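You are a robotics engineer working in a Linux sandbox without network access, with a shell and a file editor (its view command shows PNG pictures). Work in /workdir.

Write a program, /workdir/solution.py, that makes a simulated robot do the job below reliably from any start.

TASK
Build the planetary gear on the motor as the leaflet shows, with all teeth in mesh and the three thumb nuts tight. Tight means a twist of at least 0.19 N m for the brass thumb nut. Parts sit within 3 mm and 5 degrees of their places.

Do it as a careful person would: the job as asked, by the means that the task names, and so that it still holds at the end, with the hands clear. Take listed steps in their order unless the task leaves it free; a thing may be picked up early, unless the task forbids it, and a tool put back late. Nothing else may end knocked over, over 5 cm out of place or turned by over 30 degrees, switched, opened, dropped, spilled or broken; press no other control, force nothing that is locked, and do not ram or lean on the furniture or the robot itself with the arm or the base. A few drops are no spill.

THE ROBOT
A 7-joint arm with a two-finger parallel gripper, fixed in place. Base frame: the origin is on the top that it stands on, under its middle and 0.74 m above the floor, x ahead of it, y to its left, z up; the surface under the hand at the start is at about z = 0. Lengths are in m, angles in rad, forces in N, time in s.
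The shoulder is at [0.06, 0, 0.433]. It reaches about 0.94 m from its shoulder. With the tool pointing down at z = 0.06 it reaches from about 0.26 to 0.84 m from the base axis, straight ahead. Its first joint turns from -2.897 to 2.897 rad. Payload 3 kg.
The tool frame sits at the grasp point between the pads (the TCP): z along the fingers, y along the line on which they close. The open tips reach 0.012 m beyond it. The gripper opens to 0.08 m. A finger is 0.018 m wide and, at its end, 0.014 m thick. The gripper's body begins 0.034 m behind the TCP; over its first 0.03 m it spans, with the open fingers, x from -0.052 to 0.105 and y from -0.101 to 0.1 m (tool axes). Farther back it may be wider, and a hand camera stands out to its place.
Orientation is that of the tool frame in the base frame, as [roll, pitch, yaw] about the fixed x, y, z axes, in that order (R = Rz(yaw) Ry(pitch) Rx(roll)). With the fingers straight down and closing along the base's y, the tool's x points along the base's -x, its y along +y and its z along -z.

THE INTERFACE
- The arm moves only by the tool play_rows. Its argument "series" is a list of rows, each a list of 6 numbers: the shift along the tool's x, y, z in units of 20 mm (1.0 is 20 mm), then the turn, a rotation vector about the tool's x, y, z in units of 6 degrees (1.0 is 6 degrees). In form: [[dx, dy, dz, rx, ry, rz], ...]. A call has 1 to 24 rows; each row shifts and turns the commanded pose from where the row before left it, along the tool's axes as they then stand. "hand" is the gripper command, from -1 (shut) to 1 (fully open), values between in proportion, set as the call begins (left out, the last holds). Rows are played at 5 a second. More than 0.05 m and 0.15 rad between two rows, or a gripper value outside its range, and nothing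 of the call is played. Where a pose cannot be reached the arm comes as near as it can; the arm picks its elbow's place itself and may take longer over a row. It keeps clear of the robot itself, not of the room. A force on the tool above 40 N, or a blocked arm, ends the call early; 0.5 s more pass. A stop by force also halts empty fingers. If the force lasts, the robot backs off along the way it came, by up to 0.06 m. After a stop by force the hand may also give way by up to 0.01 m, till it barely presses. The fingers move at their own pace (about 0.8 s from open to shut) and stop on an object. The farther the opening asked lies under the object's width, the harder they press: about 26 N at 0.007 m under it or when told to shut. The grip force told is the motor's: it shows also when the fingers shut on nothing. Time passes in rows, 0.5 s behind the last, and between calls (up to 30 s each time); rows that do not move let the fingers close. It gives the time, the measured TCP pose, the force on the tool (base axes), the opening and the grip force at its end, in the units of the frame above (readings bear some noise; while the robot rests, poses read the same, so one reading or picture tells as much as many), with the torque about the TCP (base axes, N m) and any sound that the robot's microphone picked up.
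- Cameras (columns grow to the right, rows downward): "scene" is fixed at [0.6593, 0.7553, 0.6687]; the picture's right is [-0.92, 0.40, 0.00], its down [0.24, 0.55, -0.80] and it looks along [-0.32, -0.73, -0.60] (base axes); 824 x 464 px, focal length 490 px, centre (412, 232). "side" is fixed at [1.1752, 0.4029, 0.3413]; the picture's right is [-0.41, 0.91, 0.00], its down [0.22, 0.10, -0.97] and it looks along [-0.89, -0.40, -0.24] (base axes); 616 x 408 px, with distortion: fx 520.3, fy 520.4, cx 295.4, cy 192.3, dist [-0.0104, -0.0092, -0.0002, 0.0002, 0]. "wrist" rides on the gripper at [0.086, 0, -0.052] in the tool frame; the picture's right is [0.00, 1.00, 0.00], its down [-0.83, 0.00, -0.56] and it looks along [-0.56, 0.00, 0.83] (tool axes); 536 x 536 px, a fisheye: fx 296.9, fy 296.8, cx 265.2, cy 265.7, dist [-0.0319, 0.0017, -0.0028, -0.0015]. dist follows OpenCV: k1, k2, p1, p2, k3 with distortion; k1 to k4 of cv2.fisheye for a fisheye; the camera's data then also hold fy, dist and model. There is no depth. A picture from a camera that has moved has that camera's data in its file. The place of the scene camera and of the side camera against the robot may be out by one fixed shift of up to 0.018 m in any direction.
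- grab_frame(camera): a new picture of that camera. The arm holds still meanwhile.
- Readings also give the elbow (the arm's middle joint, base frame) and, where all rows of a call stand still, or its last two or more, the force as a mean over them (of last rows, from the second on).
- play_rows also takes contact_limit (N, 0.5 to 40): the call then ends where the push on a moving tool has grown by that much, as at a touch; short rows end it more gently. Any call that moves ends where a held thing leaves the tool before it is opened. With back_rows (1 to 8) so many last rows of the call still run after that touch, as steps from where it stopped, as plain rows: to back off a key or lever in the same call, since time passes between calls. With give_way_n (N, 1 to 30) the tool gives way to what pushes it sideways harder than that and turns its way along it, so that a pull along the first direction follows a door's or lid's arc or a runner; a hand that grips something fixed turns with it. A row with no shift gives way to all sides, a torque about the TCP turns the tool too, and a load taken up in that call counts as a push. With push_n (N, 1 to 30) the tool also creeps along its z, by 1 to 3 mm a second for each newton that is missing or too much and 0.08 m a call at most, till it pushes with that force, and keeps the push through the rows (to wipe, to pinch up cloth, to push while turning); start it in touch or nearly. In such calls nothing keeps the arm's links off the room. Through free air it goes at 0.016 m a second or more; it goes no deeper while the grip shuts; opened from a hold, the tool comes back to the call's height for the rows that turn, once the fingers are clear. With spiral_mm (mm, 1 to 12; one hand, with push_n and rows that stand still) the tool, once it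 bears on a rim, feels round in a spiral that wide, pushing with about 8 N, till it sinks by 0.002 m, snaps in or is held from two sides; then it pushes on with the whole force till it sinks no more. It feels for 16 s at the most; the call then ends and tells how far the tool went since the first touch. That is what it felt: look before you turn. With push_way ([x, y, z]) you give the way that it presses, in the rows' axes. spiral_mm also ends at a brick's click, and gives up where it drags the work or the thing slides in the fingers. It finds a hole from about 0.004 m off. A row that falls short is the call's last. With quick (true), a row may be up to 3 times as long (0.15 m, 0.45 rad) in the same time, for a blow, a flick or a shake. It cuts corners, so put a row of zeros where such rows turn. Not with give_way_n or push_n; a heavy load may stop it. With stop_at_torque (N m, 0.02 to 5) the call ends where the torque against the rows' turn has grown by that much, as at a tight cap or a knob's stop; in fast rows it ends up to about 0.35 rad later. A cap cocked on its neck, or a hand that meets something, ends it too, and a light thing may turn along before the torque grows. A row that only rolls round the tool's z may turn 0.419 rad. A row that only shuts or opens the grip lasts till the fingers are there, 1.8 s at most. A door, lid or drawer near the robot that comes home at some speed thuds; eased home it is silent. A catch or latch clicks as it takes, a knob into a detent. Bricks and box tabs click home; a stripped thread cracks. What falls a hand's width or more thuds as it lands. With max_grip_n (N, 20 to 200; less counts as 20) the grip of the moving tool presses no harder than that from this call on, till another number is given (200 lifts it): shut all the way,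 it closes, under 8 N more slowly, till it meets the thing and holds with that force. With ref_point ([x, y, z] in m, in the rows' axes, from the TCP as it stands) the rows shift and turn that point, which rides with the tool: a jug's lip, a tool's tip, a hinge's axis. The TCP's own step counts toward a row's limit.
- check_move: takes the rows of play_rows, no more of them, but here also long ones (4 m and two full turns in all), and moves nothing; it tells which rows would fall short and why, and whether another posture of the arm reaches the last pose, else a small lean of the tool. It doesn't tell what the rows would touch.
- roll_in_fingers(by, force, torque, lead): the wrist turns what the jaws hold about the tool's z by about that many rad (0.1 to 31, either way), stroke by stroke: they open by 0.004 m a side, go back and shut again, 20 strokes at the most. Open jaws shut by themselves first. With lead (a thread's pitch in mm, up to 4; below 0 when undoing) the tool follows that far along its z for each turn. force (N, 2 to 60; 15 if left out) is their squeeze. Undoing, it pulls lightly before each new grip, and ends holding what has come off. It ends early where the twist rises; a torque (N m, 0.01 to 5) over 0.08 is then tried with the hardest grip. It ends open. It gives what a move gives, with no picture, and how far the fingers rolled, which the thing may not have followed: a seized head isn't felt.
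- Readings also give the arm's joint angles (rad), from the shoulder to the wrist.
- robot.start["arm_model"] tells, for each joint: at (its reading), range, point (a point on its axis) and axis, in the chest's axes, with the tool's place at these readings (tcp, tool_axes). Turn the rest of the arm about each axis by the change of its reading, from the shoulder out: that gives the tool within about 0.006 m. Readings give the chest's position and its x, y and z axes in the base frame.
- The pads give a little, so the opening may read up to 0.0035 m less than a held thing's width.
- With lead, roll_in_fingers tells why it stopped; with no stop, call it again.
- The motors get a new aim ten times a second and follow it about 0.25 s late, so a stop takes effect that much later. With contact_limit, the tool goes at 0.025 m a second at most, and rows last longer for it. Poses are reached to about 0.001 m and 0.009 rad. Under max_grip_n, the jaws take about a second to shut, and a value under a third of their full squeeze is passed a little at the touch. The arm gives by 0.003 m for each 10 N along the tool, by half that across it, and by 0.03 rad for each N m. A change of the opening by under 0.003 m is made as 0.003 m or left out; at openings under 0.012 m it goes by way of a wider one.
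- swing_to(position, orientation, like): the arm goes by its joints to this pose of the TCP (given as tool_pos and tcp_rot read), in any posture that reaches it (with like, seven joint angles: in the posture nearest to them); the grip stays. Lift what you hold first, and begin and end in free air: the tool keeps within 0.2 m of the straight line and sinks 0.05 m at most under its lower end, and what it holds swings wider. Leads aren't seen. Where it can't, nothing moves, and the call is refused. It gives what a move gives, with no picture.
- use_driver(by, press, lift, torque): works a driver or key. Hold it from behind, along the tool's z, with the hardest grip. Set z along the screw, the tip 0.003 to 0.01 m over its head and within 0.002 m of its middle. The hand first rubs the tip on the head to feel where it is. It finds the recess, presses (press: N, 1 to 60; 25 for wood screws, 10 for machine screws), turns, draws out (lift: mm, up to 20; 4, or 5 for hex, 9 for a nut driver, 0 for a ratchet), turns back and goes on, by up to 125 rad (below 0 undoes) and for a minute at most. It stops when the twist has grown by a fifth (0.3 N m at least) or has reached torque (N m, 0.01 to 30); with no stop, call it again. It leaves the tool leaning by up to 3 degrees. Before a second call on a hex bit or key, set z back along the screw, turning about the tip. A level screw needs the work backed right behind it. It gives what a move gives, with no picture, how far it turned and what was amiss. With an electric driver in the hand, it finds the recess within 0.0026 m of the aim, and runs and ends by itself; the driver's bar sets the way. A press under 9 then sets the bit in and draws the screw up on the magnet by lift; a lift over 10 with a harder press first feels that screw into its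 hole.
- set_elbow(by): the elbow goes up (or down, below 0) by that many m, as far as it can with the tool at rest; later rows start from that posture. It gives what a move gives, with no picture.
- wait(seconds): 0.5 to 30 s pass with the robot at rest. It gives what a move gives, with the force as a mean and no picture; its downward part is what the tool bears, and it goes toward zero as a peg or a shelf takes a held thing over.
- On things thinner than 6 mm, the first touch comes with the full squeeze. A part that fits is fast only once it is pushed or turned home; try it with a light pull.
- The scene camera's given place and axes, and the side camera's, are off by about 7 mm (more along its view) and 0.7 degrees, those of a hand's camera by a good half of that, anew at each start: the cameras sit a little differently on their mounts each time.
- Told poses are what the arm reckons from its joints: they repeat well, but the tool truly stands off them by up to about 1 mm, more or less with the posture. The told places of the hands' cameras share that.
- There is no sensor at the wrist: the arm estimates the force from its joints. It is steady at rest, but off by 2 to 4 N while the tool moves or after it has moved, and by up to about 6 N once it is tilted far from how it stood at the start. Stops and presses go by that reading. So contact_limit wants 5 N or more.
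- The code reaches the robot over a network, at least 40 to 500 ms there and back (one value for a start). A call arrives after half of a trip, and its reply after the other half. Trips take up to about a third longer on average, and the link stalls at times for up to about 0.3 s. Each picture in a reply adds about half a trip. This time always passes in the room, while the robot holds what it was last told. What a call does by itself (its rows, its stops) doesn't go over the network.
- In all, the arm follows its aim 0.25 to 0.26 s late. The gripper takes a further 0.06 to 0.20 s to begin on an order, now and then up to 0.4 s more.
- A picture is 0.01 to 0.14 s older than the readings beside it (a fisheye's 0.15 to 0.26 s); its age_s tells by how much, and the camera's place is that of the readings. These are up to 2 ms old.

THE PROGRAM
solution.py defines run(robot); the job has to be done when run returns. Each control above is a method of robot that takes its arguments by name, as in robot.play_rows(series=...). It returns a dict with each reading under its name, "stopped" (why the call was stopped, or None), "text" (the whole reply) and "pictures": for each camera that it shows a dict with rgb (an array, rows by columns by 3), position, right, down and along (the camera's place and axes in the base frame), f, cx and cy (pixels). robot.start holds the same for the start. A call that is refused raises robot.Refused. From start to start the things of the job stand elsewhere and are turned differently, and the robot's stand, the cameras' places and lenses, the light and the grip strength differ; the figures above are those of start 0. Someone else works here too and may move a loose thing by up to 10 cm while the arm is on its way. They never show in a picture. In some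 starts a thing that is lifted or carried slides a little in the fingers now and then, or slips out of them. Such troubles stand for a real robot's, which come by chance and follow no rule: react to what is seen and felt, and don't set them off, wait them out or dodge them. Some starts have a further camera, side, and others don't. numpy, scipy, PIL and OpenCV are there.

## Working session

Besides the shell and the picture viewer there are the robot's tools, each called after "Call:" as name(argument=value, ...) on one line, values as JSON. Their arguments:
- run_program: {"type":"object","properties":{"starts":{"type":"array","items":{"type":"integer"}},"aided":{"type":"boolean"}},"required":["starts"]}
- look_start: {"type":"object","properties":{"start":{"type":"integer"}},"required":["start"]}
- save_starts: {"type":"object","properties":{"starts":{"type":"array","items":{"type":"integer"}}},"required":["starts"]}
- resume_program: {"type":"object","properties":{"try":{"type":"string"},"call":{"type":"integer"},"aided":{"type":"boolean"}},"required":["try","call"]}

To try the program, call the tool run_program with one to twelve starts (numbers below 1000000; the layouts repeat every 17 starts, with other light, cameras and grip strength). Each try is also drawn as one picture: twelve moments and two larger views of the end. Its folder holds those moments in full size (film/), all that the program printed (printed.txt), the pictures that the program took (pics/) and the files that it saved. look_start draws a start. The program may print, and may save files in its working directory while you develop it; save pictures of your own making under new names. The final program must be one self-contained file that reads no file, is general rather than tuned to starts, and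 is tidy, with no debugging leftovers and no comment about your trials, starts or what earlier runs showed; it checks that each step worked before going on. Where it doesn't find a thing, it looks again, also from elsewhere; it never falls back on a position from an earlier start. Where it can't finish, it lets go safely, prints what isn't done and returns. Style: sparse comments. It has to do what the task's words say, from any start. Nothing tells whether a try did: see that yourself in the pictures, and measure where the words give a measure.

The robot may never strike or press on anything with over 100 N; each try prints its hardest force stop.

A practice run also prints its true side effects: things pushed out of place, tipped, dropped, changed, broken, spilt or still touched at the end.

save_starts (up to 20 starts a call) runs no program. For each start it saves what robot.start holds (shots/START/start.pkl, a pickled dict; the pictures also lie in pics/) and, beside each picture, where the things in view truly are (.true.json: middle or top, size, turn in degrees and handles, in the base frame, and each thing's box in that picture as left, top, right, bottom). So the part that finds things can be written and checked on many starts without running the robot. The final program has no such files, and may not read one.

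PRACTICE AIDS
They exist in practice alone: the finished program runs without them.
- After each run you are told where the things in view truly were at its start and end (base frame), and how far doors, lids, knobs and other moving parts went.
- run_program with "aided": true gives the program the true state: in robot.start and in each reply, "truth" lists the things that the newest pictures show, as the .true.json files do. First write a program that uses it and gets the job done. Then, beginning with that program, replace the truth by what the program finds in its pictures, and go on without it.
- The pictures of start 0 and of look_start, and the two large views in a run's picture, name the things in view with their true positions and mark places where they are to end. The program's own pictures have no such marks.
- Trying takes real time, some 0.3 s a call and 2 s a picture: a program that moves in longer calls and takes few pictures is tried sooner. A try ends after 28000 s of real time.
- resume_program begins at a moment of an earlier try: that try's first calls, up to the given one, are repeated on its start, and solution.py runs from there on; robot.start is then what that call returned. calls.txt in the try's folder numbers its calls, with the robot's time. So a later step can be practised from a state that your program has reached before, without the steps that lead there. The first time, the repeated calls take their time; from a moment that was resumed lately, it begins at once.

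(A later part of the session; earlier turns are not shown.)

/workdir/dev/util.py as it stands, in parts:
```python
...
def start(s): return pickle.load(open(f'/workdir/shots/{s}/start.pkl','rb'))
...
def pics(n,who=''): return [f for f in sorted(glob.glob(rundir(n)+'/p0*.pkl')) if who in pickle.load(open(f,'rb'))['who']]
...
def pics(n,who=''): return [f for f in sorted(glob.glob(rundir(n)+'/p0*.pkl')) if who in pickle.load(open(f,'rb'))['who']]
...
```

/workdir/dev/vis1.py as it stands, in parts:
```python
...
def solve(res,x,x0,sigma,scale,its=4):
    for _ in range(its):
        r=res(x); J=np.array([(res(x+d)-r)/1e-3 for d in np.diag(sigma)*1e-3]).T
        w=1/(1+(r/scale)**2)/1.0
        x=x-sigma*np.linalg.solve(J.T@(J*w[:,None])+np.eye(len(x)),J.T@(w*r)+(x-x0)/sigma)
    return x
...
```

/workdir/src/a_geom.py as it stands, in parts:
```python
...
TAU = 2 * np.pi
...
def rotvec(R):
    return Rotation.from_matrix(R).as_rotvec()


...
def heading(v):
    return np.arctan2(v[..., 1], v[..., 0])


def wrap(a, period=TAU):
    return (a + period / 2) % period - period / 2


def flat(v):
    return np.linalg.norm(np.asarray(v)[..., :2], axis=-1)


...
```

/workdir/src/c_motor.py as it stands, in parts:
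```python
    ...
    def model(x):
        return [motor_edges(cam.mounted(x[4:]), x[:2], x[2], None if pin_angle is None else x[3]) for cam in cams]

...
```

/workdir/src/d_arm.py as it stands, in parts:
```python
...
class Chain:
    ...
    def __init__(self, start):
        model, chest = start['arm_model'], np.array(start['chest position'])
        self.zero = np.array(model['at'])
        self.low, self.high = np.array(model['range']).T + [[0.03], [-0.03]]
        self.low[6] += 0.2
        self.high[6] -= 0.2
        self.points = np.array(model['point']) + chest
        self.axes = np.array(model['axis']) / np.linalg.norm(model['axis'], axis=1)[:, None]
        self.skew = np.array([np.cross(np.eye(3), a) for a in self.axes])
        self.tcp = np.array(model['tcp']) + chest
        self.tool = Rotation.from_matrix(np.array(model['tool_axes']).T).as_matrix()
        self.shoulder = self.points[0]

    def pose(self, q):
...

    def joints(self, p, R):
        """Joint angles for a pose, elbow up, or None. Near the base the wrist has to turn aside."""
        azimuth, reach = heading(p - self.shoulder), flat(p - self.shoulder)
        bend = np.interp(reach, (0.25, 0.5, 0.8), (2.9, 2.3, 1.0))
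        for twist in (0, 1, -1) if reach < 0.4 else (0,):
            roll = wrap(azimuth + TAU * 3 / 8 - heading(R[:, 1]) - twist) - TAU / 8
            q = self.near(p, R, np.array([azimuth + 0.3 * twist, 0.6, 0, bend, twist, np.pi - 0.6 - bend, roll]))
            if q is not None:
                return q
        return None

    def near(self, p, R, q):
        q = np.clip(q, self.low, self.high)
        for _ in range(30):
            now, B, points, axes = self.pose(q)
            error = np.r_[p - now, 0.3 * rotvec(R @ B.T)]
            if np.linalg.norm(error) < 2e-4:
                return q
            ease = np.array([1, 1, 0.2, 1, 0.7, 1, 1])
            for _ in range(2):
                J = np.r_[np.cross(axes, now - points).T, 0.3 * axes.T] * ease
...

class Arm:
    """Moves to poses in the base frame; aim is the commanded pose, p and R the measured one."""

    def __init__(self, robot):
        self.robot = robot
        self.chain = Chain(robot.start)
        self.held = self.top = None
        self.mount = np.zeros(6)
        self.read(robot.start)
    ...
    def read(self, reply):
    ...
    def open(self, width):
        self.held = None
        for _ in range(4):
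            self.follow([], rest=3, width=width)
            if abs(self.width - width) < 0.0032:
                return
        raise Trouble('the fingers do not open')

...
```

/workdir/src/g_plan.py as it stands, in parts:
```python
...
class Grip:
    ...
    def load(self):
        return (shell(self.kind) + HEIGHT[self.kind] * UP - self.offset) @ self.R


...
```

```bash
cd /workdir && cat src/i_job.py
```

```text
SEAT = dict(bush=DECK, sun=DECK, planet=DECK, ring=DECK, retainer=DECK + 0.019, nut=DECK + 0.029)
ENTRY = dict(bush=PIN_TOP, sun=0.0885, planet=0.091, ring=0.090, retainer=PIN_TOP, nut=PIN_TOP)
TWISTS = dict(sun=[4, -4, 8, -8], planet=[2, -2, 4, -4, 7, -7, 10, -10], ring=[0.6, -0.6, 1.2, -1.2, 2, -2, 3, -3],
              retainer=[0.7, -0.7, 1.5, -1.5])
ABOVE = 0.124
PITCH = 0.001
TIGHT = 0.19


class Hands(Bench):
    """Takes parts from the top and sets them down."""

    def choose_grip(self, part, fits):
        """The best grip that is clear on the top; fits tells whether a grip can also set the part in its place."""
        plan, width = self.plan, GRIP_WIDTH[part.kind]
        for lean in LEANS:
            options = []
            for grip in grips(part.kind, lean):
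                final = grip.final and fits(grip)
                for yaw in like_yaws(part.kind, part.yaw):
                    pose = grip.pose(part.p, yaw)
                    gap = plan.room_for(pose, width + PLAY, skip=part)
                    away = abs(wrap(heading(pose[1][:, 0]) - heading(self.arm.R[:, 0])))
                    if gap >= 0:
                        options.append((0.05 * away - 30 * min(gap, 0.015) - final, final, grip, yaw, pose))
            for _, final, grip, yaw, pose in sorted(options, key=lambda o: o[0]):
                q = plan.reach(pose, width + PLAY, skip=part)
                if q is not None and plan.way_up(pose, q, HOVER[0], width, grip.load(), skip=part):
                    return grip, yaw, final
        return None

    def take(self, part, grip, yaw):
        """Grips a part and lifts it a little. Returns whether it is in the fingers."""
        arm, kind, width = self.arm, part.kind, GRIP_WIDTH[part.kind]
        arm.open(width + PLAY)
        p, R = grip.pose(part.p, yaw)
        way = self.plan.way_up((p, R), arm.chain.joints(p, R), HOVER[0], width + PLAY, skip=part)[0]
        if not self.travel(way[1], part):
            return False
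        x, share = locate(kind, arm.look(), part.p, HEIGHT[kind], 0.004)
        dbg('before', x, share)
        if share < 0.35:
            return False
        yaw += wrap(x[3] - yaw, PERIOD[kind]) * (kind not in ('bush', 'nut'))
        p, R = grip.pose(x, yaw)
        if not arm.follow([(way[1][0] + p - way[0][0], R), (p, R)], step=0.004, contact_limit=8):
            self.close_on(kind, np.r_[x[:3], yaw, 0, 0], p)
        if arm.held:
            self.room.parts.remove(part)
        arm.go(way[1][0], step=0.01)
        return bool(arm.held)

    def close_on(self, kind, x, p):
        """Shuts the fingers on a part at x and notes how it sits in them, or opens again."""
        arm = self.arm
        arm.shut()
        cam = arm.look()
        x[:2] += arm.R[:2, 1] * ((arm.p - p) @ arm.R[:, 1])
        x, share = fit_part(kind, [cam], x, reaches=(4, 2.5, 1.5))
        dbg('gripped', x, share, arm.width)
        if abs(arm.width - GRIP_WIDTH[kind] + 0.001) < 0.0025 and share > 0.3:
            arm.held = Held(kind, x, cam.tool, arm.width)
        else:
            arm.open(GRIP_WIDTH[kind] + PLAY)

    def check_hold(self):
        """Measures anew how the part sits in the fingers. Returns whether it is still held well."""
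        arm, held = self.arm, self.arm.held
        cam = arm.look()
        x0 = held.pose(cam.tool)
        x, share = fit_part(held.kind, [cam], x0)
        if share < 0.6 or flat(x - x0) > 0.0005:
            slides = np.outer(np.arange(-0.004, 0.0091, 0.0005), [0, 0, -1, 0, 0, 0])
            start = max(x0 + slides, key=lambda x: agreement(held.kind, cam, x))
            x, share = fit_part(held.kind, [cam], start, shift=0.0002, rise=0.002, tilt=0.01, reaches=(4, 2.5, 1.5))
        dbg('in hand', (x - x0) * 1000, share)
        if share < 0.45:
            return False
        arm.held = Held(held.kind, x, cam.tool, held.width)
        return arm.held.p[2] < TIP - 0.003 and flat(x[4:]) < 0.08

    def free_places(self, kind):
        """Bare spots of the top with room all round them, the best first."""
        room = self.room
        P = plane(self.centre, 0.0, 0.4, 0.02)
        green = np.max([in_sight(cam, P) * cam.sample(greenness(cv2.blur(cam.img, (3, 3))), P) for cam in self.overviews], 0)
        bare = cv2.blur(green.astype(np.float32), (9, 9)) > 0.9
        free = np.min([room.motor_gap(P) - 0.06, room.leaflet_gap(P) - 0.1, room.stand_gap(P) - 0.1,
                       0.14 - abs(flat(P - self.arm.chain.shoulder) - 0.45)]
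                      + [flat(P - s.p) - RADIUS[s.kind] - 0.02 for s in room.parts], 0) - RADIUS[kind]
        cost = 0.1 * flat(P - self.centre) - np.minimum(free, 0.04) + ~bare
        return P.reshape(-1, 3)[np.argsort(cost.ravel())[:30]]

    def set_down(self):
        """Sets the held part down where it can be taken from any side."""
        arm, held = self.arm, self.arm.held
        for p in self.free_places(held.kind):
            for yaw in held.pose(arm.aim)[3] + np.radians([0, 45, -45, 90, -90, 135, -135, 180]):
                low, R = held.tool(p, 0.0, yaw)
                if self.plan.reach((low, R), arm.width + PLAY, held.load) is None or not self.travel((low + 0.03 * UP, R)):
                    continue
                if not arm.go(low + 0.01 * UP, step=0.005, rest=0, contact_limit=8):
                    arm.go(low - 0.001 * UP, step=0.001, contact_limit=6)
                arm.open(arm.width + PLAY)
                arm.go(low + 0.03 * UP, step=0.01)
                self.room.parts.append(Part(held.kind, p))
                return
        raise Trouble(f'there is no free place for the {held.kind}')

    def search(self, kind):
        """The loose parts of a kind; if none is known, the top is searched."""
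        spots = [self.centre + r * unit(a) for r in (0.2, 0.4) for a in np.arange(6) * TAU / 6 + 2.6 * r]
        spots = [p for p in spots if self.room.leaflet_gap(p) > 0.02 and 0.2 < flat(p) < 0.9]
        for p in spots + [None]:
            parts = [s for s in self.room.parts if s.kind == kind]
            if parts:
                return sorted(parts, key=lambda s: (s.tries, flat(s.p - self.centre)))
            if p is not None:
                self.look_round(p)
        raise Trouble(f'no {kind} is to be found')

    def fetch(self, kind, fits):
        """Takes a part of this kind with a grip that fits its place on the motor."""
        for _ in range(12):
            part = self.search(kind)[0]
            part.tries += 1
            if not self.inspect(part):
                if part in self.room.parts:
                    self.room.parts.remove(part)
                self.look_round(part.p)
                continue
            choice = self.choose_grip(part, fits)
            if choice and self.take(part, *choice[:2]):
                if choice[2]:
                    return
                self.set_down()
        raise Trouble(f'no {kind} can be taken')


class Job(Hands):
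    """Mounts the parts on the motor."""

    def __init__(self, robot):
        super().__init__(robot)
        self.phase = dict(sun=[], planet=[])

    def place(self, kind, n):
        """Where the n-th part of a kind belongs, and the turns that it may have there."""
        pin = self.pins[n]
        p = self.centre + PIN_CIRCLE * unit(pin) * (COUNT[kind] == 3)
        if kind == 'sun':
            return p, [pin]
        if kind == 'planet':
            return p, pin - TAU / 24 - self.phase['sun'][-1] + np.array([np.pi, 0])
        if kind == 'ring':
            return p, self.pins + TAU / 6 + np.mean(self.phase['planet']) / 3
        return p, self.pins if kind == 'retainer' else [pin + np.pi, pin]

    def way_in(self, held, p, yaws):
        """The turn for which the hand is clear of the leaflet and within reach over the place, or None."""
        options = []
        for yaw in yaws:
            q = self.plan.reach(held.tool(p, ABOVE, yaw), GRIP_WIDTH[held.kind], held.load)
            if q is not None:
                options.append((abs(q[4]) + 0.1 * len(options), yaw))
        return min(options)[1] if options else None

    def height(self):
        """The height of the held part's underside."""
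        return self.arm.held.pose((self.arm.p, self.arm.R))[2] - HEIGHT[self.arm.held.kind]

    def line_up(self, p, z, yaw):
        """Lowers the held part to z in free air, steering out the arm's slack."""
        arm, trim = self.arm, np.zeros(6)
        for level in np.r_[z + 0.007, z + 0.004, z + 0.002, z + 0.001, z]:
            goal = arm.held.tool(p, level, yaw)
            if arm.go(goal[0] + trim[:3], turn(trim[3:]) @ goal[1], step=0.003, rest=0, contact_limit=8):
                return
            trim += 0.6 * np.r_[at(goal[0] - arm.p, 0), rotvec(goal[1] @ arm.R.T)]
        dbg('lined up', (goal[0] - arm.p) * 1000, rotvec(goal[1] @ arm.R.T))

    def sink(self, z):
        """Lowers the held part to z, or until it is held up. Returns whether it got there."""
        arm = self.arm
        for _ in range(8):
            before = self.height()
            goal = max(z, before - 0.013)
            step = 0.0006 if before > ENTRY[arm.held.kind] - 0.002 else 0.001
            held_up = arm.go(arm.aim[0] - (before - goal) * UP, step=step, rest=0, contact_limit=8) or arm.force[2] > 7
            dbg('sink', round(self.height() * 1000, 1), bool(held_up))
            if arm.force[2] > 7:
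                arm.go(at(arm.aim[0], arm.p[2]), rest=0)
            if self.height() < z + 0.0008:
                return True
            if held_up and self.height() > before - 0.0003:
                return False
        return False

    def insert(self, p, yaw):
        """Works the held part down to its seat. Returns whether it got there."""
        arm, kind = self.arm, self.arm.held.kind
        low = SEAT[kind] + 0.0008
        if self.sink(low):
            return True
        for twist in [None] + TWISTS.get(kind, []) + [None]:
            dbg('twist', twist)
            if twist is None:
                arm.feel(push_n=8, spiral_mm=1.5)
            else:
                x = arm.held.pose((arm.p, arm.R))
                arm.follow([(arm.aim[0] + 0.0012 * UP, arm.aim[1]),
                            arm.held.tool(p, self.height() + 0.0012, yaw + np.radians(twist))], angle=0.05, rest=0)
            if self.sink(low):
                return True
        return False

    def judge(self, kind, p):
        """The pose of the part at this place of the motor, seated or not; None if there is none."""
        arm = self.arm
        arm.go(at(arm.aim[0], max(arm.aim[0][2], 0.145)), step=0.015)
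        cam = arm.look()
        x, share = locate(kind, cam, p, SEAT[kind] + HEIGHT[kind], 0.002)
        dbg('placed', kind, (x[:2] - p[:2]) * 1000, share)
        return x if share > 0.5 and flat(x - np.r_[p, 0, 0, 0]) < 0.0017 else None

    def screw(self, p, yaw):
        """Runs the held nut down its pin."""
        arm = self.arm
        self.sink(PIN_TOP - 0.002)
        grip = arm.held.tool(p, SEAT['nut'], yaw)
        arm.held = None
        left = (arm.p[2] - grip[0][2]) / PITCH * TAU + 3
        for k in range(6):
            reply = self.robot.roll_in_fingers(by=float(min(max(left, 3), 19)), force=20 if k == 0 else GRIP_FORCE, torque=0.3, lead=PITCH * 1000)
            arm.read(reply)
            arm.aim = arm.p, arm.R
            left -= reply['fingers rolled']
            if left < 0.5:
                break
        return grip

    def tighten(self, grip):
        """Turns the nut on with the hardest grip until the pads slide. Returns the twist felt."""
        arm, twists = self.arm, []
        arm.open(GRIP_WIDTH['nut'] + PLAY)
        p, R = grip
        start = p, turn(0.6 * UP) @ R
        self.travel((p + 0.025 * UP, start[1]))
        for shut in (False, True, True):
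            arm.follow([start], step=0.005, angle=0.3, contact_limit=10 ) if not twists else arm.follow([start], angle=0.14)
            if shut:
                arm.shut()
            twists.append([])
            for a in np.arange(0.45, -0.7, -0.15):
                arm.follow([(p, turn(a * UP) @ R)], angle=0.08, rest=0)
                twists[-1].append(arm.torque[2])
            if shut:
                arm.open(GRIP_WIDTH['nut'] + PLAY)
        dbg('twists', np.array(twists).tolist())

    def mount(self, kind, n):
        arm = self.arm
        p, yaws = self.place(kind, n)

        def fits(grip):
            return self.way_in(Held(kind, np.r_[0, 0, HEIGHT[kind], 0, 0, 0], grip.pose((0, 0), 0)), p, yaws) is not None

        for _ in range(8):
            try:
                self.fetch(kind, fits)
                yaw = self.way_in(arm.held, p, yaws)
                if yaw is None or not self.travel(arm.held.tool(p, ABOVE, yaw)) or not self.check_hold():
                    self.set_down()
                    continue
                self.line_up(p, ENTRY[kind] + 0.002, yaw)
                if kind == 'nut':
                    self.tighten(self.screw(p, yaw))
                elif not self.insert(p, yaw):
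                    arm.go(arm.held.tool(p, ABOVE, yaw)[0], step=0.005)
                    self.set_down()
                    continue
                else:
                    arm.open(arm.width + 0.008)
            except Slipped as slip:
                dbg('slipped', slip.args[0])
                arm.go(arm.p + 0.03 * UP, step=0.01)
                self.look_round(slip.args[0])
                continue
            x = self.judge(kind, p)
            if x is not None:
                if kind in self.phase:
                    self.phase[kind].append(wrap(x[3] - self.pins[n] - (kind == 'planet') * TAU / 24, TAU / 12))
                    dbg('phase', np.degrees(self.phase[kind]))
                return
            raise Trouble(f'the {kind} is not in its place')
        raise Trouble(f'the {kind} does not go on')


def run(robot):
    job = Job(robot)
    job.survey()
    for kind in COUNT:
        for n in range(COUNT[kind]):
            dbg('=====', kind, n)
            job.mount(kind, n)
```

```bash
cd /workdir && cat src/b_colour.py src/b_edges.py src/c_motor.py src/f_parts.py; cat dev/rec.py dev/util.py dev/build.sh dev/lg.sh
```

```text
# Colours are judged against the green top, which every camera sees.
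def tints(image):
    f = np.log(np.maximum(image, 0) + 4)
    return f[..., 0] - f[..., 1], f[..., 2] - f[..., 1], f.mean(-1)


def top_colour(rgb):
    f = cv2.GaussianBlur(rgb.astype(np.float32), (0, 0), 1.5)[::3, ::3]
    a, b, _ = tints(f)
    green = (abs(0.4 * a + 0.6 * b + 0.16) < 0.05) & (abs(a - b) < 0.35) & (f[..., 1] > 40)
    return (np.median(f[green], axis=0), green.mean()) if green.any() else (None, 0.0)


def greenness(image):
    a, b, _ = tints(image)
    return ramp(np.hypot(a + 0.2, b + 0.115), 0.15, 0.07)


def greyness(image):
    a, b, _ = tints(image)
    return (1 - greenness(image)) * ramp(abs(a - b), 0.3, 0.15)


def edges(cam, image, P, T, reach, rising=False):
    """Seeks an edge across each model point: its pixel, the normal there and its strength."""
    uv = cam.proj(P)
    t = cam.proj(P + T * 1e-4) - uv
    t /= flat(t)[:, None] + 1e-12
    n = np.c_[-t[:, 1], t[:, 0]]
    s = np.arange(-reach - 1.25, reach + 1.26, 0.25)
    profile = 0
    for k in (-0.8, 0, 0.8):
        g = (uv[:, None] + n[:, None] * s[None, :, None] + t[:, None] * k).astype(np.float32)
        profile = profile + cv2.remap(image, g[..., 0], g[..., 1], cv2.INTER_CUBIC) / 3
    slope, s = profile[:, 6:] - profile[:, :-6], s[3:-3]
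    if not rising:
        slope = np.linalg.norm(slope, axis=2)
    peak = (slope[:, 1:-1] >= slope[:, 2:]) & (slope[:, 1:-1] > slope[:, :-2])
    score = np.where(peak, slope[:, 1:-1] * np.exp(-0.5 * (s[1:-1] / reach) ** 2), -1)
    i, j = np.arange(len(P)), np.argmax(score, 1) + 1
    a, b, c = slope[i, j - 1], slope[i, j], slope[i, j + 1]
    offset = s[j] + 0.25 * np.clip(0.5 * (a - c) / (a - 2 * b + c - 1e-9), -1, 1)
    return uv + n * offset[:, None], n, np.where(score.max(1) > 0, b, 0)


def crosses(A, B, low, high):
    """Whether the segments from A to B pass through a box."""
    t0, t1 = (np.array(low) - A) / (B - A + 1e-12), (np.array(high) - A) / (B - A + 1e-12)
    return np.maximum(np.minimum(t0, t1).max(-1), 0) < np.minimum(np.maximum(t0, t1).min(-1), 1)


def in_sight(cam, P):
    uv = cam.proj(P)
    seen = ((uv > 6) & (uv < np.array(cam.rgb.shape[1::-1]) - 6)).all(-1)
    if cam.tool is None:
        return seen
    seen &= (flat(uv - cam.c) < 285) & (uv[..., 1] < 470 - ((uv[..., 0] - cam.c[0]) / 265) ** 2 * 70)
    p, R = cam.tool
    A, B, w = (cam.p - p) @ R, (P - p) @ R, cam.width / 2
    for side in ([1, 1, 1], [1, -1, 1]):
        seen &= ~crosses(A * side, B * side, (-0.0105, w - 0.001, -0.012), (0.0105, w + 0.016, 0.013))
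        seen &= ~crosses(A * side, B * side, (-0.012, w + 0.007, -0.04), (0.012, w + 0.03, -0.005))
    return seen


def fit(model, x0, sigma, reaches):
    """Fits model(x), a list of (camera, points, tangents, outline mask, sight mask), to the pictures' edges.
    Outline points are sought as the border of the green top. Returns x and the share of points that agree."""
    x0, sigma = np.array(x0, float), np.array(sigma, float)
    x = x0
    for reach in reaches:
        found, total = [], 0
        for cam, P, T, outline, seen in model(x):
            uv, n, strength = edges(cam, cam.img, P, T, reach)
            good = strength > 8
            if outline.any():
                uv[outline], _, rise = edges(cam, cam.chroma, P[outline], T[outline], reach, rising=True)
                good[outline] = rise > 3.5
            seen = seen & in_sight(cam, P)
            found.append((good & seen, uv, n))
            total += seen.sum()

        def residual(x):
            return np.concatenate([((m[0].proj(m[1]) - uv) * n).sum(1)[ok] for m, (ok, uv, n) in zip(model(x), found)])

        for _ in range(3):
            r = residual(x)
            J = np.array([(residual(x + d) - r) / 1e-3 for d in np.diag(sigma) * 1e-3]).T
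            w = 1 / (1 + (r / max(0.4, reach / 4)) ** 2)
            x = x - sigma * np.linalg.solve(J.T @ (J * w[:, None]) + np.eye(len(x)), J.T @ (w * r) + (x - x0) / sigma)
    return x, (abs(residual(x)) < 0.8).sum() / max(total, 20)


DECK, DISC, BASE, BASE_TOP = 0.072, 0.05966, 0.0748, 0.0072
PIN_CIRCLE, PIN_TOP = 0.030, 0.1083


def spot_motor(cam, around=(0.3, 0.1), half=0.8):
    """The motor's middle and its base plate's turn, with a score: a pale disc over a dark square, amid green."""
    res = 0.004
    soft = cv2.GaussianBlur(cam.img, (0, 0), 1.0)
    green, grey, light = greenness(soft), greyness(soft), soft.mean(2)
    low, high = plane(around, BASE_TOP, half, res), plane(around, DECK, half, res)
    k = plane((0, 0), 0, 0.125, res)
    r = flat(k)

    def mean(image, P, mask):
        return cv2.filter2D(cam.sample(image, P), -1, (mask / mask.sum()).astype(np.float32))

    dark = grey * ramp(light, 106, 76)
    pale = grey * ramp(light, 51, 81)
    disc = mean(pale, high, r < DISC - 0.004) - 0.5 * mean(pale, high, abs(r - DISC - 0.01) < 0.005)
    best = (-1.0, None, 0.0)
    for yaw in np.arange(0, TAU / 4, TAU / 72):
        out = np.maximum(abs(k @ unit(yaw)), abs(k @ unit(yaw + TAU / 4))) - BASE
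        score = np.cbrt(disc * mean(dark, low, abs(out + 0.009) < 0.006) * mean(green, low, abs(out - 0.009) < 0.006))
        i = np.unravel_index(np.argmax(score), score.shape)
        if score[i] > best[0]:
            best = (score[i], at(low[i], 0.0), yaw)
    return best


def posts(cam, feet, radius, heights):
    """Both side lines of upright cylinders, as points and tangents."""
    P, T = [], []
    for foot in feet:
        across = unit(heading(cam.p - foot) + TAU / 4)
        for side in (1, -1):
            P.append(foot + side * radius * across + np.outer(heights, UP))
            T.append(np.outer(0 * heights + side, UP))
    return np.vstack(P), np.vstack(T)


def motor_edges(cam, centre, yaw, pin_angle=None):
    centre = at(centre, 0.0)
    a = np.arange(90) * TAU / 90
    rim = centre + DISC * unit(a) + DECK * UP
    P, T, seen = [rim], [unit(a + TAU / 4)], [((cam.p - rim) * unit(a)).sum(1) < 0]
    for side in yaw + np.arange(4) * TAU / 4:
        facing = (cam.p - centre) @ unit(side) > BASE
        line = centre + BASE * unit(side) + np.outer(np.linspace(-0.066, 0.066, 24), unit(side + TAU / 4))
        line[:, 2] = 0.0 if facing else BASE_TOP
        clear = True
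        for z, radius in ((0.1, 0.058), (DECK, 0.063), (0.06, 0.063), (0.035, 0.05)):
            clear &= flat(cam.p + (line - cam.p) * (z - cam.p[2]) / (line[0, 2] - cam.p[2]) - centre) > radius
        P, T, seen = P + [line], T + [unit(np.full(24, side + TAU / 4))], seen + [clear]
    outline = np.ones(186, bool)
    if pin_angle is not None:
        feet = centre + PIN_CIRCLE * unit(pin_angle + np.arange(3) * TAU / 3)
        sides, along = posts(cam, feet, 0.00293, np.linspace(0.078, 0.106, 12))
        P, T, seen = P + [sides], T + [along], seen + [flat(sides - cam.p) > 0.03]
        outline = np.r_[outline, np.zeros(len(sides), bool)]
    return cam, np.vstack(P), np.vstack(T), outline, np.concatenate(seen)


def spot_pins(cams, centre):
    """The direction of a pin: the turn at which the pins' sides lie on the strongest edges."""
    angles = np.arange(0, TAU / 3, TAU / 360)
    score = np.zeros(len(angles))
    for cam in cams:
        grey = cv2.GaussianBlur(np.log(cam.img.mean(2) + 10), (0, 0), 0.8)
        slope = np.minimum(np.hypot(cv2.Sobel(grey, -1, 1, 0), cv2.Sobel(grey, -1, 0, 1)), 0.6)
        for i, a in enumerate(angles):
            P, _ = posts(cam, centre + PIN_CIRCLE * unit(a + np.arange(3) * TAU / 3), 0.0029, np.linspace(0.076, 0.104, 15))
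            score[i] += cam.sample(slope, P[None]).mean()
    return angles[np.argmax(score)]


def calibrate(cams, centre, yaw, pin_angle, mount, reaches):
    """Fits the motor's place and the camera's seat on the hand to several wrist pictures."""
    def model(x):
        return [motor_edges(cam.mounted(x[4:]), x[:2], x[2], None if pin_angle is None else x[3]) for cam in cams]

    sigma = np.r_[0.01, 0.01, 0.1, 0.05, [0.005] * 3, [0.01] * 3]
    x, share = fit(model, np.r_[centre[:2], yaw, pin_angle or 0.0, mount], sigma, reaches)
    return at(x, 0.0), x[2], None if pin_angle is None else x[3], x[4:], share


# Outlines of the parts in mm, anticlockwise. A tooth, an arm or the sun's flat lies along x.
def circle(r):
    return r * unit(np.arange(96) * TAU / 96)[:, :2]


def star(half, n):
    z = np.array([(x, -y) for x, y in half] + half[::-1]) @ [1, 1j]
    z = np.outer(np.exp(1j * TAU * np.arange(n) / n), z).ravel()
    return np.c_[z.real, z.imag]


def traced(loop, step):
    """Points (m) and tangents along a closed outline, without its corners."""
    loop = np.vstack([loop, loop[:1]])
    s = np.r_[0, np.cumsum(flat(np.diff(loop, axis=0)))]
    u = np.linspace(0, s[-1], max(24, int(s[-1] / step)), endpoint=False)
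    before, here, after = (np.c_[np.interp(v % s[-1], s, loop[:, 0]), np.interp(v % s[-1], s, loop[:, 1]), 0 * v]
                           for v in (u - 0.4, u, u + 0.4))
    smooth = flat(after - before) > 0.76
    return here[smooth] / 1000, (after - before)[smooth] / flat(after - before)[smooth, None]


GEAR = star([(11.6, 3.05), (11.85, 2.0), (13.7, 2.2), (15, 1.8), (16.3, 1.15), (17.25, 0.45)], 12)
LOOPS = dict(
    bush=[circle(5.9), circle(3.45)[::-1]],
    nut=[circle(12.35), circle(3.2)[::-1]],
    sun=[GEAR],
    planet=[GEAR, circle(6.2)[::-1]],
    ring=[circle(56), star([(47.75, 3.78), (46.63, 2.87), (45.01, 1.83), (42.79, 0.83)], 36)[::-1]],
    retainer=[star([(6.36, 11), (52, 11), (54.8, 9.8), (56, 7)], 3)]
    + [circle(3.35)[::-1] + 30 * unit(a)[:2] for a in np.arange(3) * TAU / 3])
RIMS = {kind: [traced(loop, 0.7 if RADIUS[kind] < 0.03 else 1.2) for loop in loops] for kind, loops in LOOPS.items()}
SUN_BORE = traced(np.minimum(circle(4.05), [3.0, 9]), 0.5)
PERIOD = dict(bush=TAU / 24, nut=TAU / 24, sun=TAU / 12, planet=TAU / 12, ring=TAU / 36, retainer=TAU / 3)


def attitude(x):
    """A part's pose x is the middle of its top face, its yaw and its tilt about the base's x and y."""
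    return turn([x[4], x[5], 0]) @ turn(x[3] * UP)


def part_edges(kind, cam, x, foot):
    A = attitude(x)
    P, T = (np.vstack(v) for v in zip(*RIMS[kind]))
    seen = np.ones(len(P), bool)
    if foot and kind not in ('sun', 'planet'):
        low, along = RIMS[kind][0]
        sight = cam.p - x[:3] - low @ A.T
        facing = (np.cross(along, UP) @ A.T * sight).sum(1) > 0.3 * np.linalg.norm(sight, axis=1)
        P, T, seen = np.vstack([P, low - HEIGHT[kind] * UP]), np.vstack([T, along]), np.r_[seen, facing]
    return cam, x[:3] + P @ A.T, T @ A.T, np.zeros(len(P), bool), seen


def edge_maps(cam, centre, z, half, res):
    """Edge strength on a level plane for eight directions of the edge."""
    P = plane(centre, z, half, res)
    image = cv2.GaussianBlur(np.sqrt(cam.sample(cam.img, P)), (0, 0), 0.0003 / res)
    gx, gy = cv2.Sobel(image, -1, 1, 0), -cv2.Sobel(image, -1, 0, 1)
    across = np.array([np.linalg.norm(gy * np.cos(a) - gx * np.sin(a), axis=2) for a in np.arange(8) * TAU / 16])
    across = np.maximum(across - np.roll(across, 4, 0), 0) * in_sight(cam, P)
    return across / (across + 0.004 / res * 0.5)


def rim_scores(maps, P, T, yaw, res, shifts):
    A, n = turn(yaw * UP), maps.shape[1] // 2
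    j, i = np.rint(P @ A.T / res).astype(int)[:, :2].T
    bins = np.rint(heading(T @ A.T) / (TAU / 16)).astype(int) % 8
    return sum(maps[b, n - y - shifts:n - y + shifts + 1, n + x - shifts:n + x + shifts + 1]
               for b, x, y in zip(bins, j, i)) / len(P)


def locate(kind, cam, guess, z, search=0.006):
    """The pose of a level part near a guess, and the share of its outline that shows."""
    res = 0.0003 if RADIUS[kind] < 0.03 else 0.0005
    shifts = int(search / res)
    maps = edge_maps(cam, guess, z, RADIUS[kind] + search + 0.003, res)
    P, T = (np.vstack(v) for v in zip(*RIMS[kind]))
    best = (-1.0, None)
    for yaw in [0.0] if kind in ('bush', 'nut') else np.arange(0, PERIOD[kind], 0.0007 / RADIUS[kind]):
        _, value, _, (j, i) = cv2.minMaxLoc(rim_scores(maps, P, T, yaw, res, shifts))
        if value > best[0]:
            best = (value, [guess[0] + (j - shifts) * res, guess[1] - (i - shifts) * res, z, yaw, 0, 0])
    return fit_part(kind, [cam], best[1])


def agreement(kind, cam, x):
    """How well the outline of a part at x lies on the picture's edges."""
    _, P, T, _, seen = part_edges(kind, cam, x, True)
    seen &= in_sight(cam, P)
    uv, _, strength = edges(cam, cam.img, P, T, 2.0)
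    return (np.exp(-flat(uv - cam.proj(P)) ** 2) * ramp(strength, 4, 16))[seen].sum() / max(seen.sum(), 20)


def fit_part(kind, cams, x, shift=0.002, rise=1e-6, tilt=1e-6, reaches=(2.5, 1.5)):
    spin = 1e-6 if kind in ('bush', 'nut') else 0.05
    return fit(lambda x: [part_edges(kind, cam, x, tilt > 1e-3) for cam in cams], x,
               [shift, shift, rise, spin, tilt, tilt], reaches)


def flat_side(cams, x):
    """The sun's yaw, turned by whole teeth so that the flat of its bore lies along x, and how clear the choice is."""
    res, yaws = 0.0001, x[3] + np.arange(12) * TAU / 12
    maps = [edge_maps(cam, x, x[2], 0.006, res) for cam in cams]
    scores = np.array([sum(rim_scores(m, *SUN_BORE, yaw, res, 2).max() for m in maps) for yaw in yaws])
    second, first = np.sort(scores)[-2:]
    return yaws[np.argmax(scores)], 1 - second / first


import pickle as _pk, traceback as _tb
class _Rec:
    def __init__(s, robot):
        s._r = robot; s.start = robot.start; s.Refused = robot.Refused; s.n = 0; s.last = robot.start; s.log = open('log.txt', 'w'); s.tag = ''
        _pk.dump({k: v for k, v in robot.start.items()}, open('start.pkl', 'wb'))
    def __getattr__(s, name):
        f = getattr(s._r, name)
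        def call(**kw):
            s.n += 1
            who = '>'.join(x.name for x in _tb.extract_stack()[:-1] if x.filename.endswith('solution.py') and x.name not in ('run', '_main', 'follow', 'go', '<module>'))
            try: d = f(**kw)
            except Exception as e:
                s.log.write(f'{s.n} {name} {who} REFUSED {e}\n'); s.log.flush(); raise
            if name == 'grab_frame':
                pics = {k: dict(v, rgb=cv2.imencode('.png', v['rgb'])[1]) for k, v in d['pictures'].items()}
                _pk.dump({'pictures': pics, 'arm': {k: v for k, v in s.last.items() if k != 'pictures'}, 'truth': d.get('truth'), 'who': who}, open(f'p{s.n:04d}.pkl', 'wb'))
                s.log.write(f'{s.n} PIC {who}\n')
            elif name == 'check_move':
                s.log.write(f'{s.n} check {who} {d["text"][:200]!r}\n')
            else:
                s.last = d
                o = {k: v for k, v in kw.items() if k not in ('series', 'position', 'orientation', 'like')}
                extra = {k: v for k, v in d.items() if k not in ('t', 'tool_pos', 'tcp_rot', 'ft_force', 'torque', 'gripper_width', 'gripper_force', 'joint angles', 'elbow', 'chest position', 'chest axes', 'pictures', 'stopped', 'text', 'truth', 'mean force', 'stops so far') and not k.startswith(('joints allow', 'stopped in'))}
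                s.log.write(f"{s.n} t{d['t']} {name[:5]} {who} n{len(kw.get('series', []))} {o} p{(np.array(d['tool_pos']) * 1000).round(1).tolist()} r{d['tcp_rot']} F{d.get('mean force', d['ft_force'])} T{d['torque']} w{d['gripper_width']} g{d['gripper_force']} {(d['stopped'] or '')[:110]} {extra or ''}\n")
            s.log.flush()
            return d
        return call
_main = run
def run(robot):
    global REC
    np.set_printoptions(precision=4, suppress=True, linewidth=200)
    REC = _Rec(robot)
    try: _main(REC)
    except Exception as e:
        REC.log.write('   # EXC ' + _tb.format_exc().replace('\n', '\n   #   ') + '\n'); REC.log.flush(); print('EXC', repr(e))
def dbg(*a):
    REC.log.write('   # ' + ' '.join(str(x) for x in a) + '\n'); REC.log.flush()
import sys,pickle,json,glob,numpy as np,cv2
np.set_printoptions(precision=4,suppress=True,linewidth=200)
def grid(ims,n):
    ims=list(ims)
    while len(ims)%n: ims.append(np.zeros_like(ims[0]))
    return np.vstack([np.hstack(ims[i:i+n]) for i in range(0,len(ims),n)])
def save(f,im):
    im=np.clip(im,0,255).astype(np.uint8); cv2.imwrite(f,im[:,:,::-1] if im.ndim==3 else im)
def start(s): return pickle.load(open(f'/workdir/shots/{s}/start.pkl','rb'))
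def truth(s):
    seen={}
    for f in glob.glob(f'/workdir/shots/{s}/pics/*.true.json'):
        for x in json.load(open(f))['things']: seen[(x['name'],tuple(x['centre']))]=x
    return list(seen.values())
def src(g,*names):
    for n in names or sorted(f.split('/')[-1] for f in glob.glob('/workdir/src/*.py')):
        f=glob.glob(f'/workdir/src/{n}*')[0]; exec(compile(open(f).read(),f,'exec'),g)
def label(im,t):
    im=np.ascontiguousarray(np.clip(im,0,255).astype(np.uint8)); cv2.putText(im,str(t),(4,16),0,0.5,(255,255,0),1); return im
def pic(f):
    d=pickle.load(open(f,'rb'))
    for v in d['pictures'].values(): v['rgb']=cv2.imdecode(v['rgb'],1)
    return d
def wrist(g,f,mount=np.zeros(6),top=None):
    d=pic(f); cam=g['Cam'](d['pictures']['wrist']); t,share=g['top_colour'](cam.rgb); cam.prepare(t if top is None else top); cam.told=cam.p
    cam.tool=(np.array(d['arm']['tool_pos']),cam.R@g['CAMERA_AXES'].T); cam.width=d['arm']['gripper_width']; cam.d=d
    return cam.mounted(mount)
def rundir(n): return glob.glob(f'/workdir/runs/{int(n):03d}_*')[0]
def pics(n,who=''): return [f for f in sorted(glob.glob(rundir(n)+'/p0*.pkl')) if who in pickle.load(open(f,'rb'))['who']]
def rundir(n):
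    n=str(n); a,_,b=n.partition('_'); return glob.glob(f'/workdir/runs/{int(a):03d}_start{b or "*"}')[0]
def pics(n,who=''): return [f for f in sorted(glob.glob(rundir(n)+'/p0*.pkl')) if who in pickle.load(open(f,'rb'))['who']]
KIND={'brass bush':'bush','brass thumb nut':'nut','sun gear':'sun','planet gear':'planet','ring gear':'ring','retainer':'retainer','leaflet':'leaflet'}
def layout(s):
    T=[]
    for t in truth(s%17)+truth(s%17+17):
        if not any(KIND[t['name']]==k and np.linalg.norm(np.array(t['centre'][:2])-p[:2])<0.006 for k,p,_ in T): T.append((KIND[t['name']],np.array(t['centre']),np.radians(t['yaw'])))
    return T
def mount_of(n):
    import re
    l=[l for l in open(rundir(n)+'/log.txt') if l.startswith('   # close')][0]
    return np.array(re.findall(r'\[([^\]]*)\]',l)[-1].split(),float)
def W(g,n,k): return wrist(g,f'{rundir(n)}/p{k:04d}.pkl',mount_of(n))
def draw(g,cam,kind,x,box=None,s=2,gain=1.0,foot=False):
    im=cv2.resize(np.clip(cam.rgb*gain,0,255).astype(np.uint8),None,fx=s,fy=s,interpolation=cv2.INTER_CUBIC)
    _,P,T,_,seen=g['part_edges'](kind,cam,x,foot); seen=seen&g['in_sight'](cam,P); uv=(cam.proj(P)+0.5)*s-0.5
    for u,v in uv[seen]: cv2.circle(im,(int(round(u)),int(round(v))),0,(0,255,0),1)
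    if box is None:
        c=uv[seen].mean(0).astype(int); h=int(150*s/2); box=(max(c[0]-h,0),max(c[1]-h,0),2*h,2*h)
    return im[box[1]:box[1]+box[3],box[0]:box[0]+box[2]]
def room_of(g,n):
    import re
    L=open(rundir(n)+'/log.txt').read().split('\n'); num=lambda l:[float(x) for x in re.findall(r'-?\d+\.\d*(?:e-?\d+)?',l)]
    h=num([l for l in L if l.startswith('   # high')][0]); c=num([l for l in L if l.startswith('   # close')][0])
    room=g['Room'](np.array(c[:3]),h[3],np.array(h[6:9]),h[9]); ch=g['Chain'](pickle.load(open(rundir(n)+'/start.pkl','rb')))
    return room,g['Planner'](ch,room),np.radians(c[4:7])
#!/bin/bash
# build.sh [extra.py]: the sources, an optional experiment, and the recorder
cd /workdir; cat src/*.py $1 dev/rec.py > solution.py; python3 -m py_compile solution.py && wc -l solution.py
#!/bin/bash
# lg.sh run from to : compact log
d=$(ls -d /workdir/runs/$(printf %03d ${1%_*})_start$([[ $1 == *_* ]] && echo ${1#*_} || echo '*') | head -1)
awk -v a=${2:-0} -v b=${3:-99999} '{ if ($1 != "#") n=$1; if (n>=a && n<=b) print }' $d/log.txt | sed -E 's/ [a-z_>]*>([a-z_]+>[a-z_]+) / \1 /; s/np.float64//g; s/array//g; s/([0-9]\.[0-9]{4})[0-9]+/\1/g; s/, /,/g; s/ \{\}//; s/ T\[[^]]*\]//' | cut -c1-${W:-200}
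```

View /workdir/start0/pics/000_scene.png

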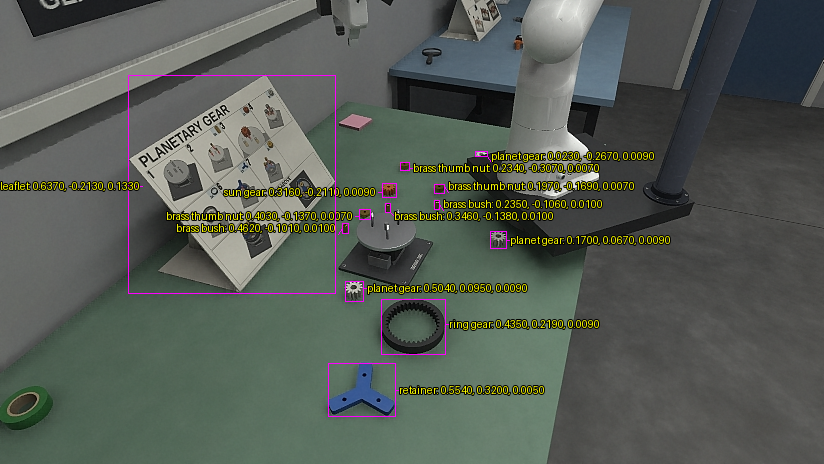

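```bash
cd /workdir && cat dev/t.py; python3 - <<'E'
import pickle,numpy as np
s=pickle.load(open('shots/0/start.pkl','rb')); print(np.array(s['arm_model']['range']).T)
import glob
for d in sorted(glob.glob('runs/018_*')):
    print(d,[l[:60] for l in open(d+'/log.txt') if l.startswith('   # close')])
E
grep -h -B3 -A1 "# slipped" runs/018_*/log.txt | grep -v "^--" | sed -E 's/ T\[[^]]*\]//; s/ r\[[^]]*\]//; s/ F\[[^]]*\]//' | grep -v PIC | cut -c1-150 | head -40
```

```text
from util import *
import time
src(globals(),'a','b_c','b_e','c','d','e','f','g')
M={0:(.406,.016),1:(.371,.266),2:(.37,.334),3:(.23,.407),4:(.438,.192),5:(.23,.408),6:(.37,.264),7:(.407,.3),8:(.406,.442),9:(.401,-.025),10:(.402,.274),11:(.434,.192),12:(.175,.451),13:(.088,.478),14:(.45,-.175),15:(.408,.232),16:(.398,.27)}
ch=Chain(start(0))
for s in range(17):
    T=layout(s); L=[t for t in T if t[0]=='leaflet']
    if s==2: continue
    if not L: L=[('leaflet',np.array({14:(.472,.151,0),2:(.13,.52,0)}[s]),np.radians({14:-2,2:45}[s]))]
    back=L[0][2]+TAU/4; room=Room(at(M[s],0),np.round(back/(TAU/8))*TAU/8,at(L[0][1],0)-0.0965*unit(back),back)
    room.parts=[Part(k,p,y+(k=='sun')*TAU/4) for k,p,y in T if k!='leaflet']
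    pl=Planner(ch,room); out=[]; t=time.time()
    for part in room.parts:
        res=None
        for lean in (0,-.15,.15,-.3,.3,-.4,.4,-.5,.5,-.58,.6,.75):
            ok=[]
            for g in grips(part.kind,lean):
              for y in like_yaws(part.kind,part.yaw):
                pose=g.pose(part.p,y); q=pl.reach(pose,GRIP_WIDTH[part.kind]+0.012,skip=part)
                if q is not None and pl.way_up(pose,q,0.17,GRIP_WIDTH[part.kind],g.load(),skip=part): ok.append((g,q))
                if len(ok)>=3: break
            if ok: res=(lean,len(ok),any(g.final for g,_ in ok),float(min(abs(q[4]) for _,q in ok).round(1))); break
        if res is None or res[0] or not res[2]: out.append(f'{part.kind}{part.p[:2]}:{res}')
    print(s,*out,round(time.time()-t))
[[-2.86234 -1.72788 -2.86234  0.10472 -2.86234 -0.57596 -3.64774]
 [ 2.86234  1.72788  2.86234  3.03687  2.86234  3.12414  2.07694]]
runs/018_start0 ['   # close 7 [0.4067 0.0177 0.    ] 45.08501847382978 [314.9']
runs/018_start1 ['   # close 7 [0.3715 0.2658 0.    ] 45.002763860542245 [135.']
runs/018_start12 ['   # close 7 [0.1753 0.4507 0.    ] 90.0654174783887 [179.75']
runs/018_start14 ['   # close 7 [ 0.4499 -0.1749  0.    ] -0.029333910160726506']
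runs/018_start16 ['   # close 7 [0.4002 0.2752 0.    ] -0.08809039510004966 [ 8']
runs/018_start2 ['   # close 7 [0.3713 0.3357 0.    ] 44.98156947535766 [134.9']
runs/018_start3 ['   # close 7 [0.2297 0.4067 0.    ] 44.9093677597803 [134.82']
runs/018_start6 ['   # close 7 [0.3712 0.2654 0.    ] 45.07242121570337 [134.8']
108 t218.5 play_ mount>fetch>set_down>travel n6 {} p[300.1, -143.4, 170.6] w0.0112 g25.7  
109 t224.2 play_ mount>fetch>set_down>travel n24 {} p[458.6, -33.2, 156.5] w0.0112 g26.0  
110 t229.3 play_ mount>fetch>set_down>travel n24 {} p[555.2, 134.5, 164.1] w0.0 g20.8 stopped in row 23: the held thing left the tool; the commanded p
   # slipped [ 0.5545  0.1341  0.1628  0.1715 -0.0608 -0.0104]
111 t230.9 play_ mount n4 {} p[555.1, 134.5, 194.7] w0.0 g20.4  
   # gripped [ 0.3103  0.089   0.018   4.9671  0.     -0.    ] 0.7960954446854663 0.0124
266 t467.5 play_ mount>fetch>take n4 {} p[322.4, 41.4, 45.2] w0.0124 g26.4  
267 t469.6 play_ mount>travel n9 {} p[382.7, 50.5, 146.2] w0.0 g19.9 stopped in row 6: the held thing left the tool; the commanded pose is now the mea
   # slipped [ 0.3705  0.0978  0.1479 -1.3172 -0.0004 -0.0002]
268 t471.1 play_ mount n4 {} p[382.1, 50.1, 175.9] w0.0 g20.5  
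309 t511.6 play_ mount>fetch>take n5 {} p[303.4, 203.8, 45.6] w0.0215 g28.8  
310 t513.7 play_ mount>travel n6 {} p[303.4, 204.1, 170.3] w0.0215 g28.7  
311 t515.4 play_ mount>travel n14 {} p[270.1, 316.1, 171.5] w0.0 g22.6 stopped in row 6: the held thing left the tool; the commanded pose is now the m
   # slipped [ 0.2854  0.3297  0.1667 -2.4163  0.0009  0.0015]
312 t516.8 play_ mount n4 {} p[269.7, 315.9, 201.4] w0.0 g23.1  
   # gripped [ 0.6669 -0.1962  0.019   2.8798 -0.     -0.    ] 0.5789473684210527 0.0107
78 t142.8 play_ mount>fetch>take n4 {} p[667.8, -196.1, 44.7] w0.0107 g35.2  
79 t144.8 play_ mount>travel n6 {} p[667.7, -195.4, 169.5] w0.0 g27.1 stopped in row 6: the held thing left the tool; the commanded pose is now the me
   # slipped [ 0.6676 -0.1958  0.1684  2.8799 -0.0006 -0.0011]
80 t146.2 play_ mount n4 {} p[667.4, -195.4, 199.4] w0.0 g26.5  
77 t153.5 play_ mount>fetch>take n4 {} p[724.3, 179.7, 45.2] w0.0108 g38.8  
78 t155.7 play_ mount>travel n6 {} p[724.4, 179.3, 169.8] w0.0108 g38.9  
79 t158.0 play_ mount>travel n24 {} p[638.0, 232.3, 171.1] w0.0 g29.7 stopped in row 8: the held thing left the tool; the commanded pose is now the me
   # slipped [ 0.6385  0.2316  0.1705 -1.9148 -0.005  -0.0075]
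80 t159.6 play_ mount n4 {} p[637.8, 232.3, 201.0] w0.0 g30.4  
   # gripped [ 0.4185  0.7069  0.019   3.927  -0.      0.    ] 0.65 0.0111
111 t243.3 play_ mount>fetch>take n4 {} p[417.0, 705.3, 45.5] w0.0109 g41.0  
112 t246.2 play_ mount>fetch>set_down>travel n6 {} p[416.8, 705.1, 170.2] w0.0 g31.7 stopped in row 6: the held thing left the tool; the commanded pos
   # slipped [ 0.4184  0.7069  0.1688 -2.3562  0.0012 -0.0008]
113 t247.9 play_ mount n4 {} p[416.7, 705.1, 200.2] w0.0 g32.0  
   # gripped [ 0.3683  0.4368  0.019   5.4978 -0.     -0.    ] 0.6724137931034483 0.0111
51 t97.6 play_ mount>fetch>take n4 {} p[367.9, 436.3, 44.3] w0.0 g21.1 stopped in row 4: the held thing left the tool; the commanded pose is now the m
   # slipped [ 0.3675  0.4363  0.0432 -0.7842 -0.0013  0.0029]
52 t99.2 play_ mount n5 {} p[367.8, 436.2, 73.8] w0.0 g21.0  
```

```bash
cd /workdir && python3 - <<'E'
import re
s=open('src/d_arm.py').read()
a=s.index('    def joints(self, p, R):'); b=s.index('class Arm:')
s=s[:a]+'''    def joints(self, p, R):
        """Joint angles for a pose, with the elbow straight up, or None."""
        azimuth, reach = heading(p - self.shoulder), flat(p - self.shoulder)
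        bend = np.interp(reach, (0.25, 0.5, 0.8), (2.9, 2.3, 1.0))
        roll = wrap(azimuth + TAU * 3 / 8 - heading(R[:, 1])) - TAU / 8
        return self.near(p, R, np.array([azimuth, 0.6, 0, bend, 0, np.pi - 0.6 - bend, roll]))

    def near(self, p, R, q):
        for _ in range(20):
            now, B, points, axes = self.pose(q)
            error = np.r_[p - now, 0.3 * rotvec(R @ B.T)]
            if np.linalg.norm(error) < 2e-4:
                return q if (self.low < q).all() and (q < self.high).all() and abs(q[4]) < 1.3 else None
            J = np.r_[np.cross(axes, now - points).T, 0.3 * axes.T] * [1, 1, 0, 1, 1, 1, 1]
            step = J.T @ np.linalg.solve(J @ J.T + 1e-5 * np.eye(6), error)
            q = q + step * min(1, 0.4 / (abs(step).max() + 1e-9))
        return None


'''+s[b:]
s=s.replace("np.array(model['range']).T + [[0.03], [-0.03]]","np.array(model['range']).T + [[0.05], [-0.05]]")
open('src/d_arm.py','w').write(s)
E
cd dev && python3 t.py
```

```text
0 bush[ 0.235 -0.106]:(-0.3, 1, False, 0.0) planet[0.17  0.067]:None nut[ 0.197 -0.169]:(-0.15, 2, False, 0.0) 5
1 sun[0.748 0.392]:(-0.15, 3, False, 0.0) retainer[ 0.249 -0.084]:(-0.58, 1, False, 0.4) nut[0.446 0.349]:(-0.15, 3, False, 0.0) 8
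3 retainer[0.217 0.097]:None planet[0.259 0.781]:(-0.3, 3, False, 0.0) planet[0.432 0.72 ]:(-0.3, 3, False, 0.0) bush[0.318 0.365]:(-0.4, 1, False, 1.3) planet[0.551 0.637]:(-0.3, 3, False, 0.1) 6
4 retainer[ 0.228 -0.044]:(0.15, 1, False, 0.1) planet[0.706 0.495]:(-0.3, 2, False, 0.1) 3
5 sun[0.312 0.484]:(-0.15, 2, False, 0.0) planet[0.426 0.706]:(-0.15, 3, False, 0.0) 3
6 planet[0.758 0.349]:(-0.15, 3, False, 0.0) nut[0.177 0.213]:None 3
7 retainer[0.278 0.019]:(0, 2, False, 0.0) bush[0.612 0.579]:(-0.15, 3, False, 0.0) planet[0.715 0.431]:(-0.15, 3, False, 0.1) nut[0.705 0.506]:(-0.3, 3, False, 0.0) 5
8 planet[0.189 0.132]:(0.6, 1, False, 0.5) nut[0.506 0.382]:(-0.15, 2, False, 0.2) 3
9 4
10 3
11 planet[0.756 0.365]:(-0.15, 3, False, 0.0) 3
12 sun[0.157 0.572]:(0, 1, False, 0.0) planet[0.34  0.747]:(-0.15, 3, False, 0.0) 3
13 nut[0.252 0.758]:(-0.15, 3, False, 0.1) 3
14 nut[ 0.872 -0.149]:(-0.4, 3, False, 0.0) 5
15 retainer[0.268 0.005]:(0, 2, False, 0.0) bush[0.759 0.404]:(-0.3, 3, False, 0.1) 3
16 sun[0.859 0.259]:(-0.5, 2, False, 0.2) bush[0.732 0.407]:(-0.15, 3, False, 0.1) 4
```

```bash
cd /workdir/dev && python3 - <<'E'
from util import *
for r in ('18_0','18_6','18_3','18_1','18_2'):
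    for f in pics(r):
        d=pickle.load(open(f,'rb')); q=np.array(d['arm']['joint angles'])
        if (abs(q[2])>0.25 or abs(q[4])>0.7 or q[3]>2.97) and 'close_on' in d['who']: print(r,f[-8:-4],d['who'][-16:],np.array(d['arm']['tool_pos']),np.array(d['arm']['tcp_rot']),q)
E
grep -c . ../runs/018_start0/log.txt; grep -h "=====" ../runs/018_start{0,6}/log.txt | tr -d '\n#='; grep -h "fell short\|REFUSED" ../runs/018_start{0,6}/log.txt | cut -c1-230 | head
```

```text
18_0 0106 ke>close_on>look [ 0.2348 -0.1057  0.0203] [-3.142  0.148  0.525] [ 0.361  0.813 -0.328  2.655  2.297  0.237  0.407]
18_3 0050 ke>close_on>look [0.3185 0.3646 0.0201] [ 3.138  0.396 -0.785] [ 0.374  0.833  0.489  2.347  0.658  0.068 -2.292]
193
     bush 0     bush 1     bush 2     bush 0
```

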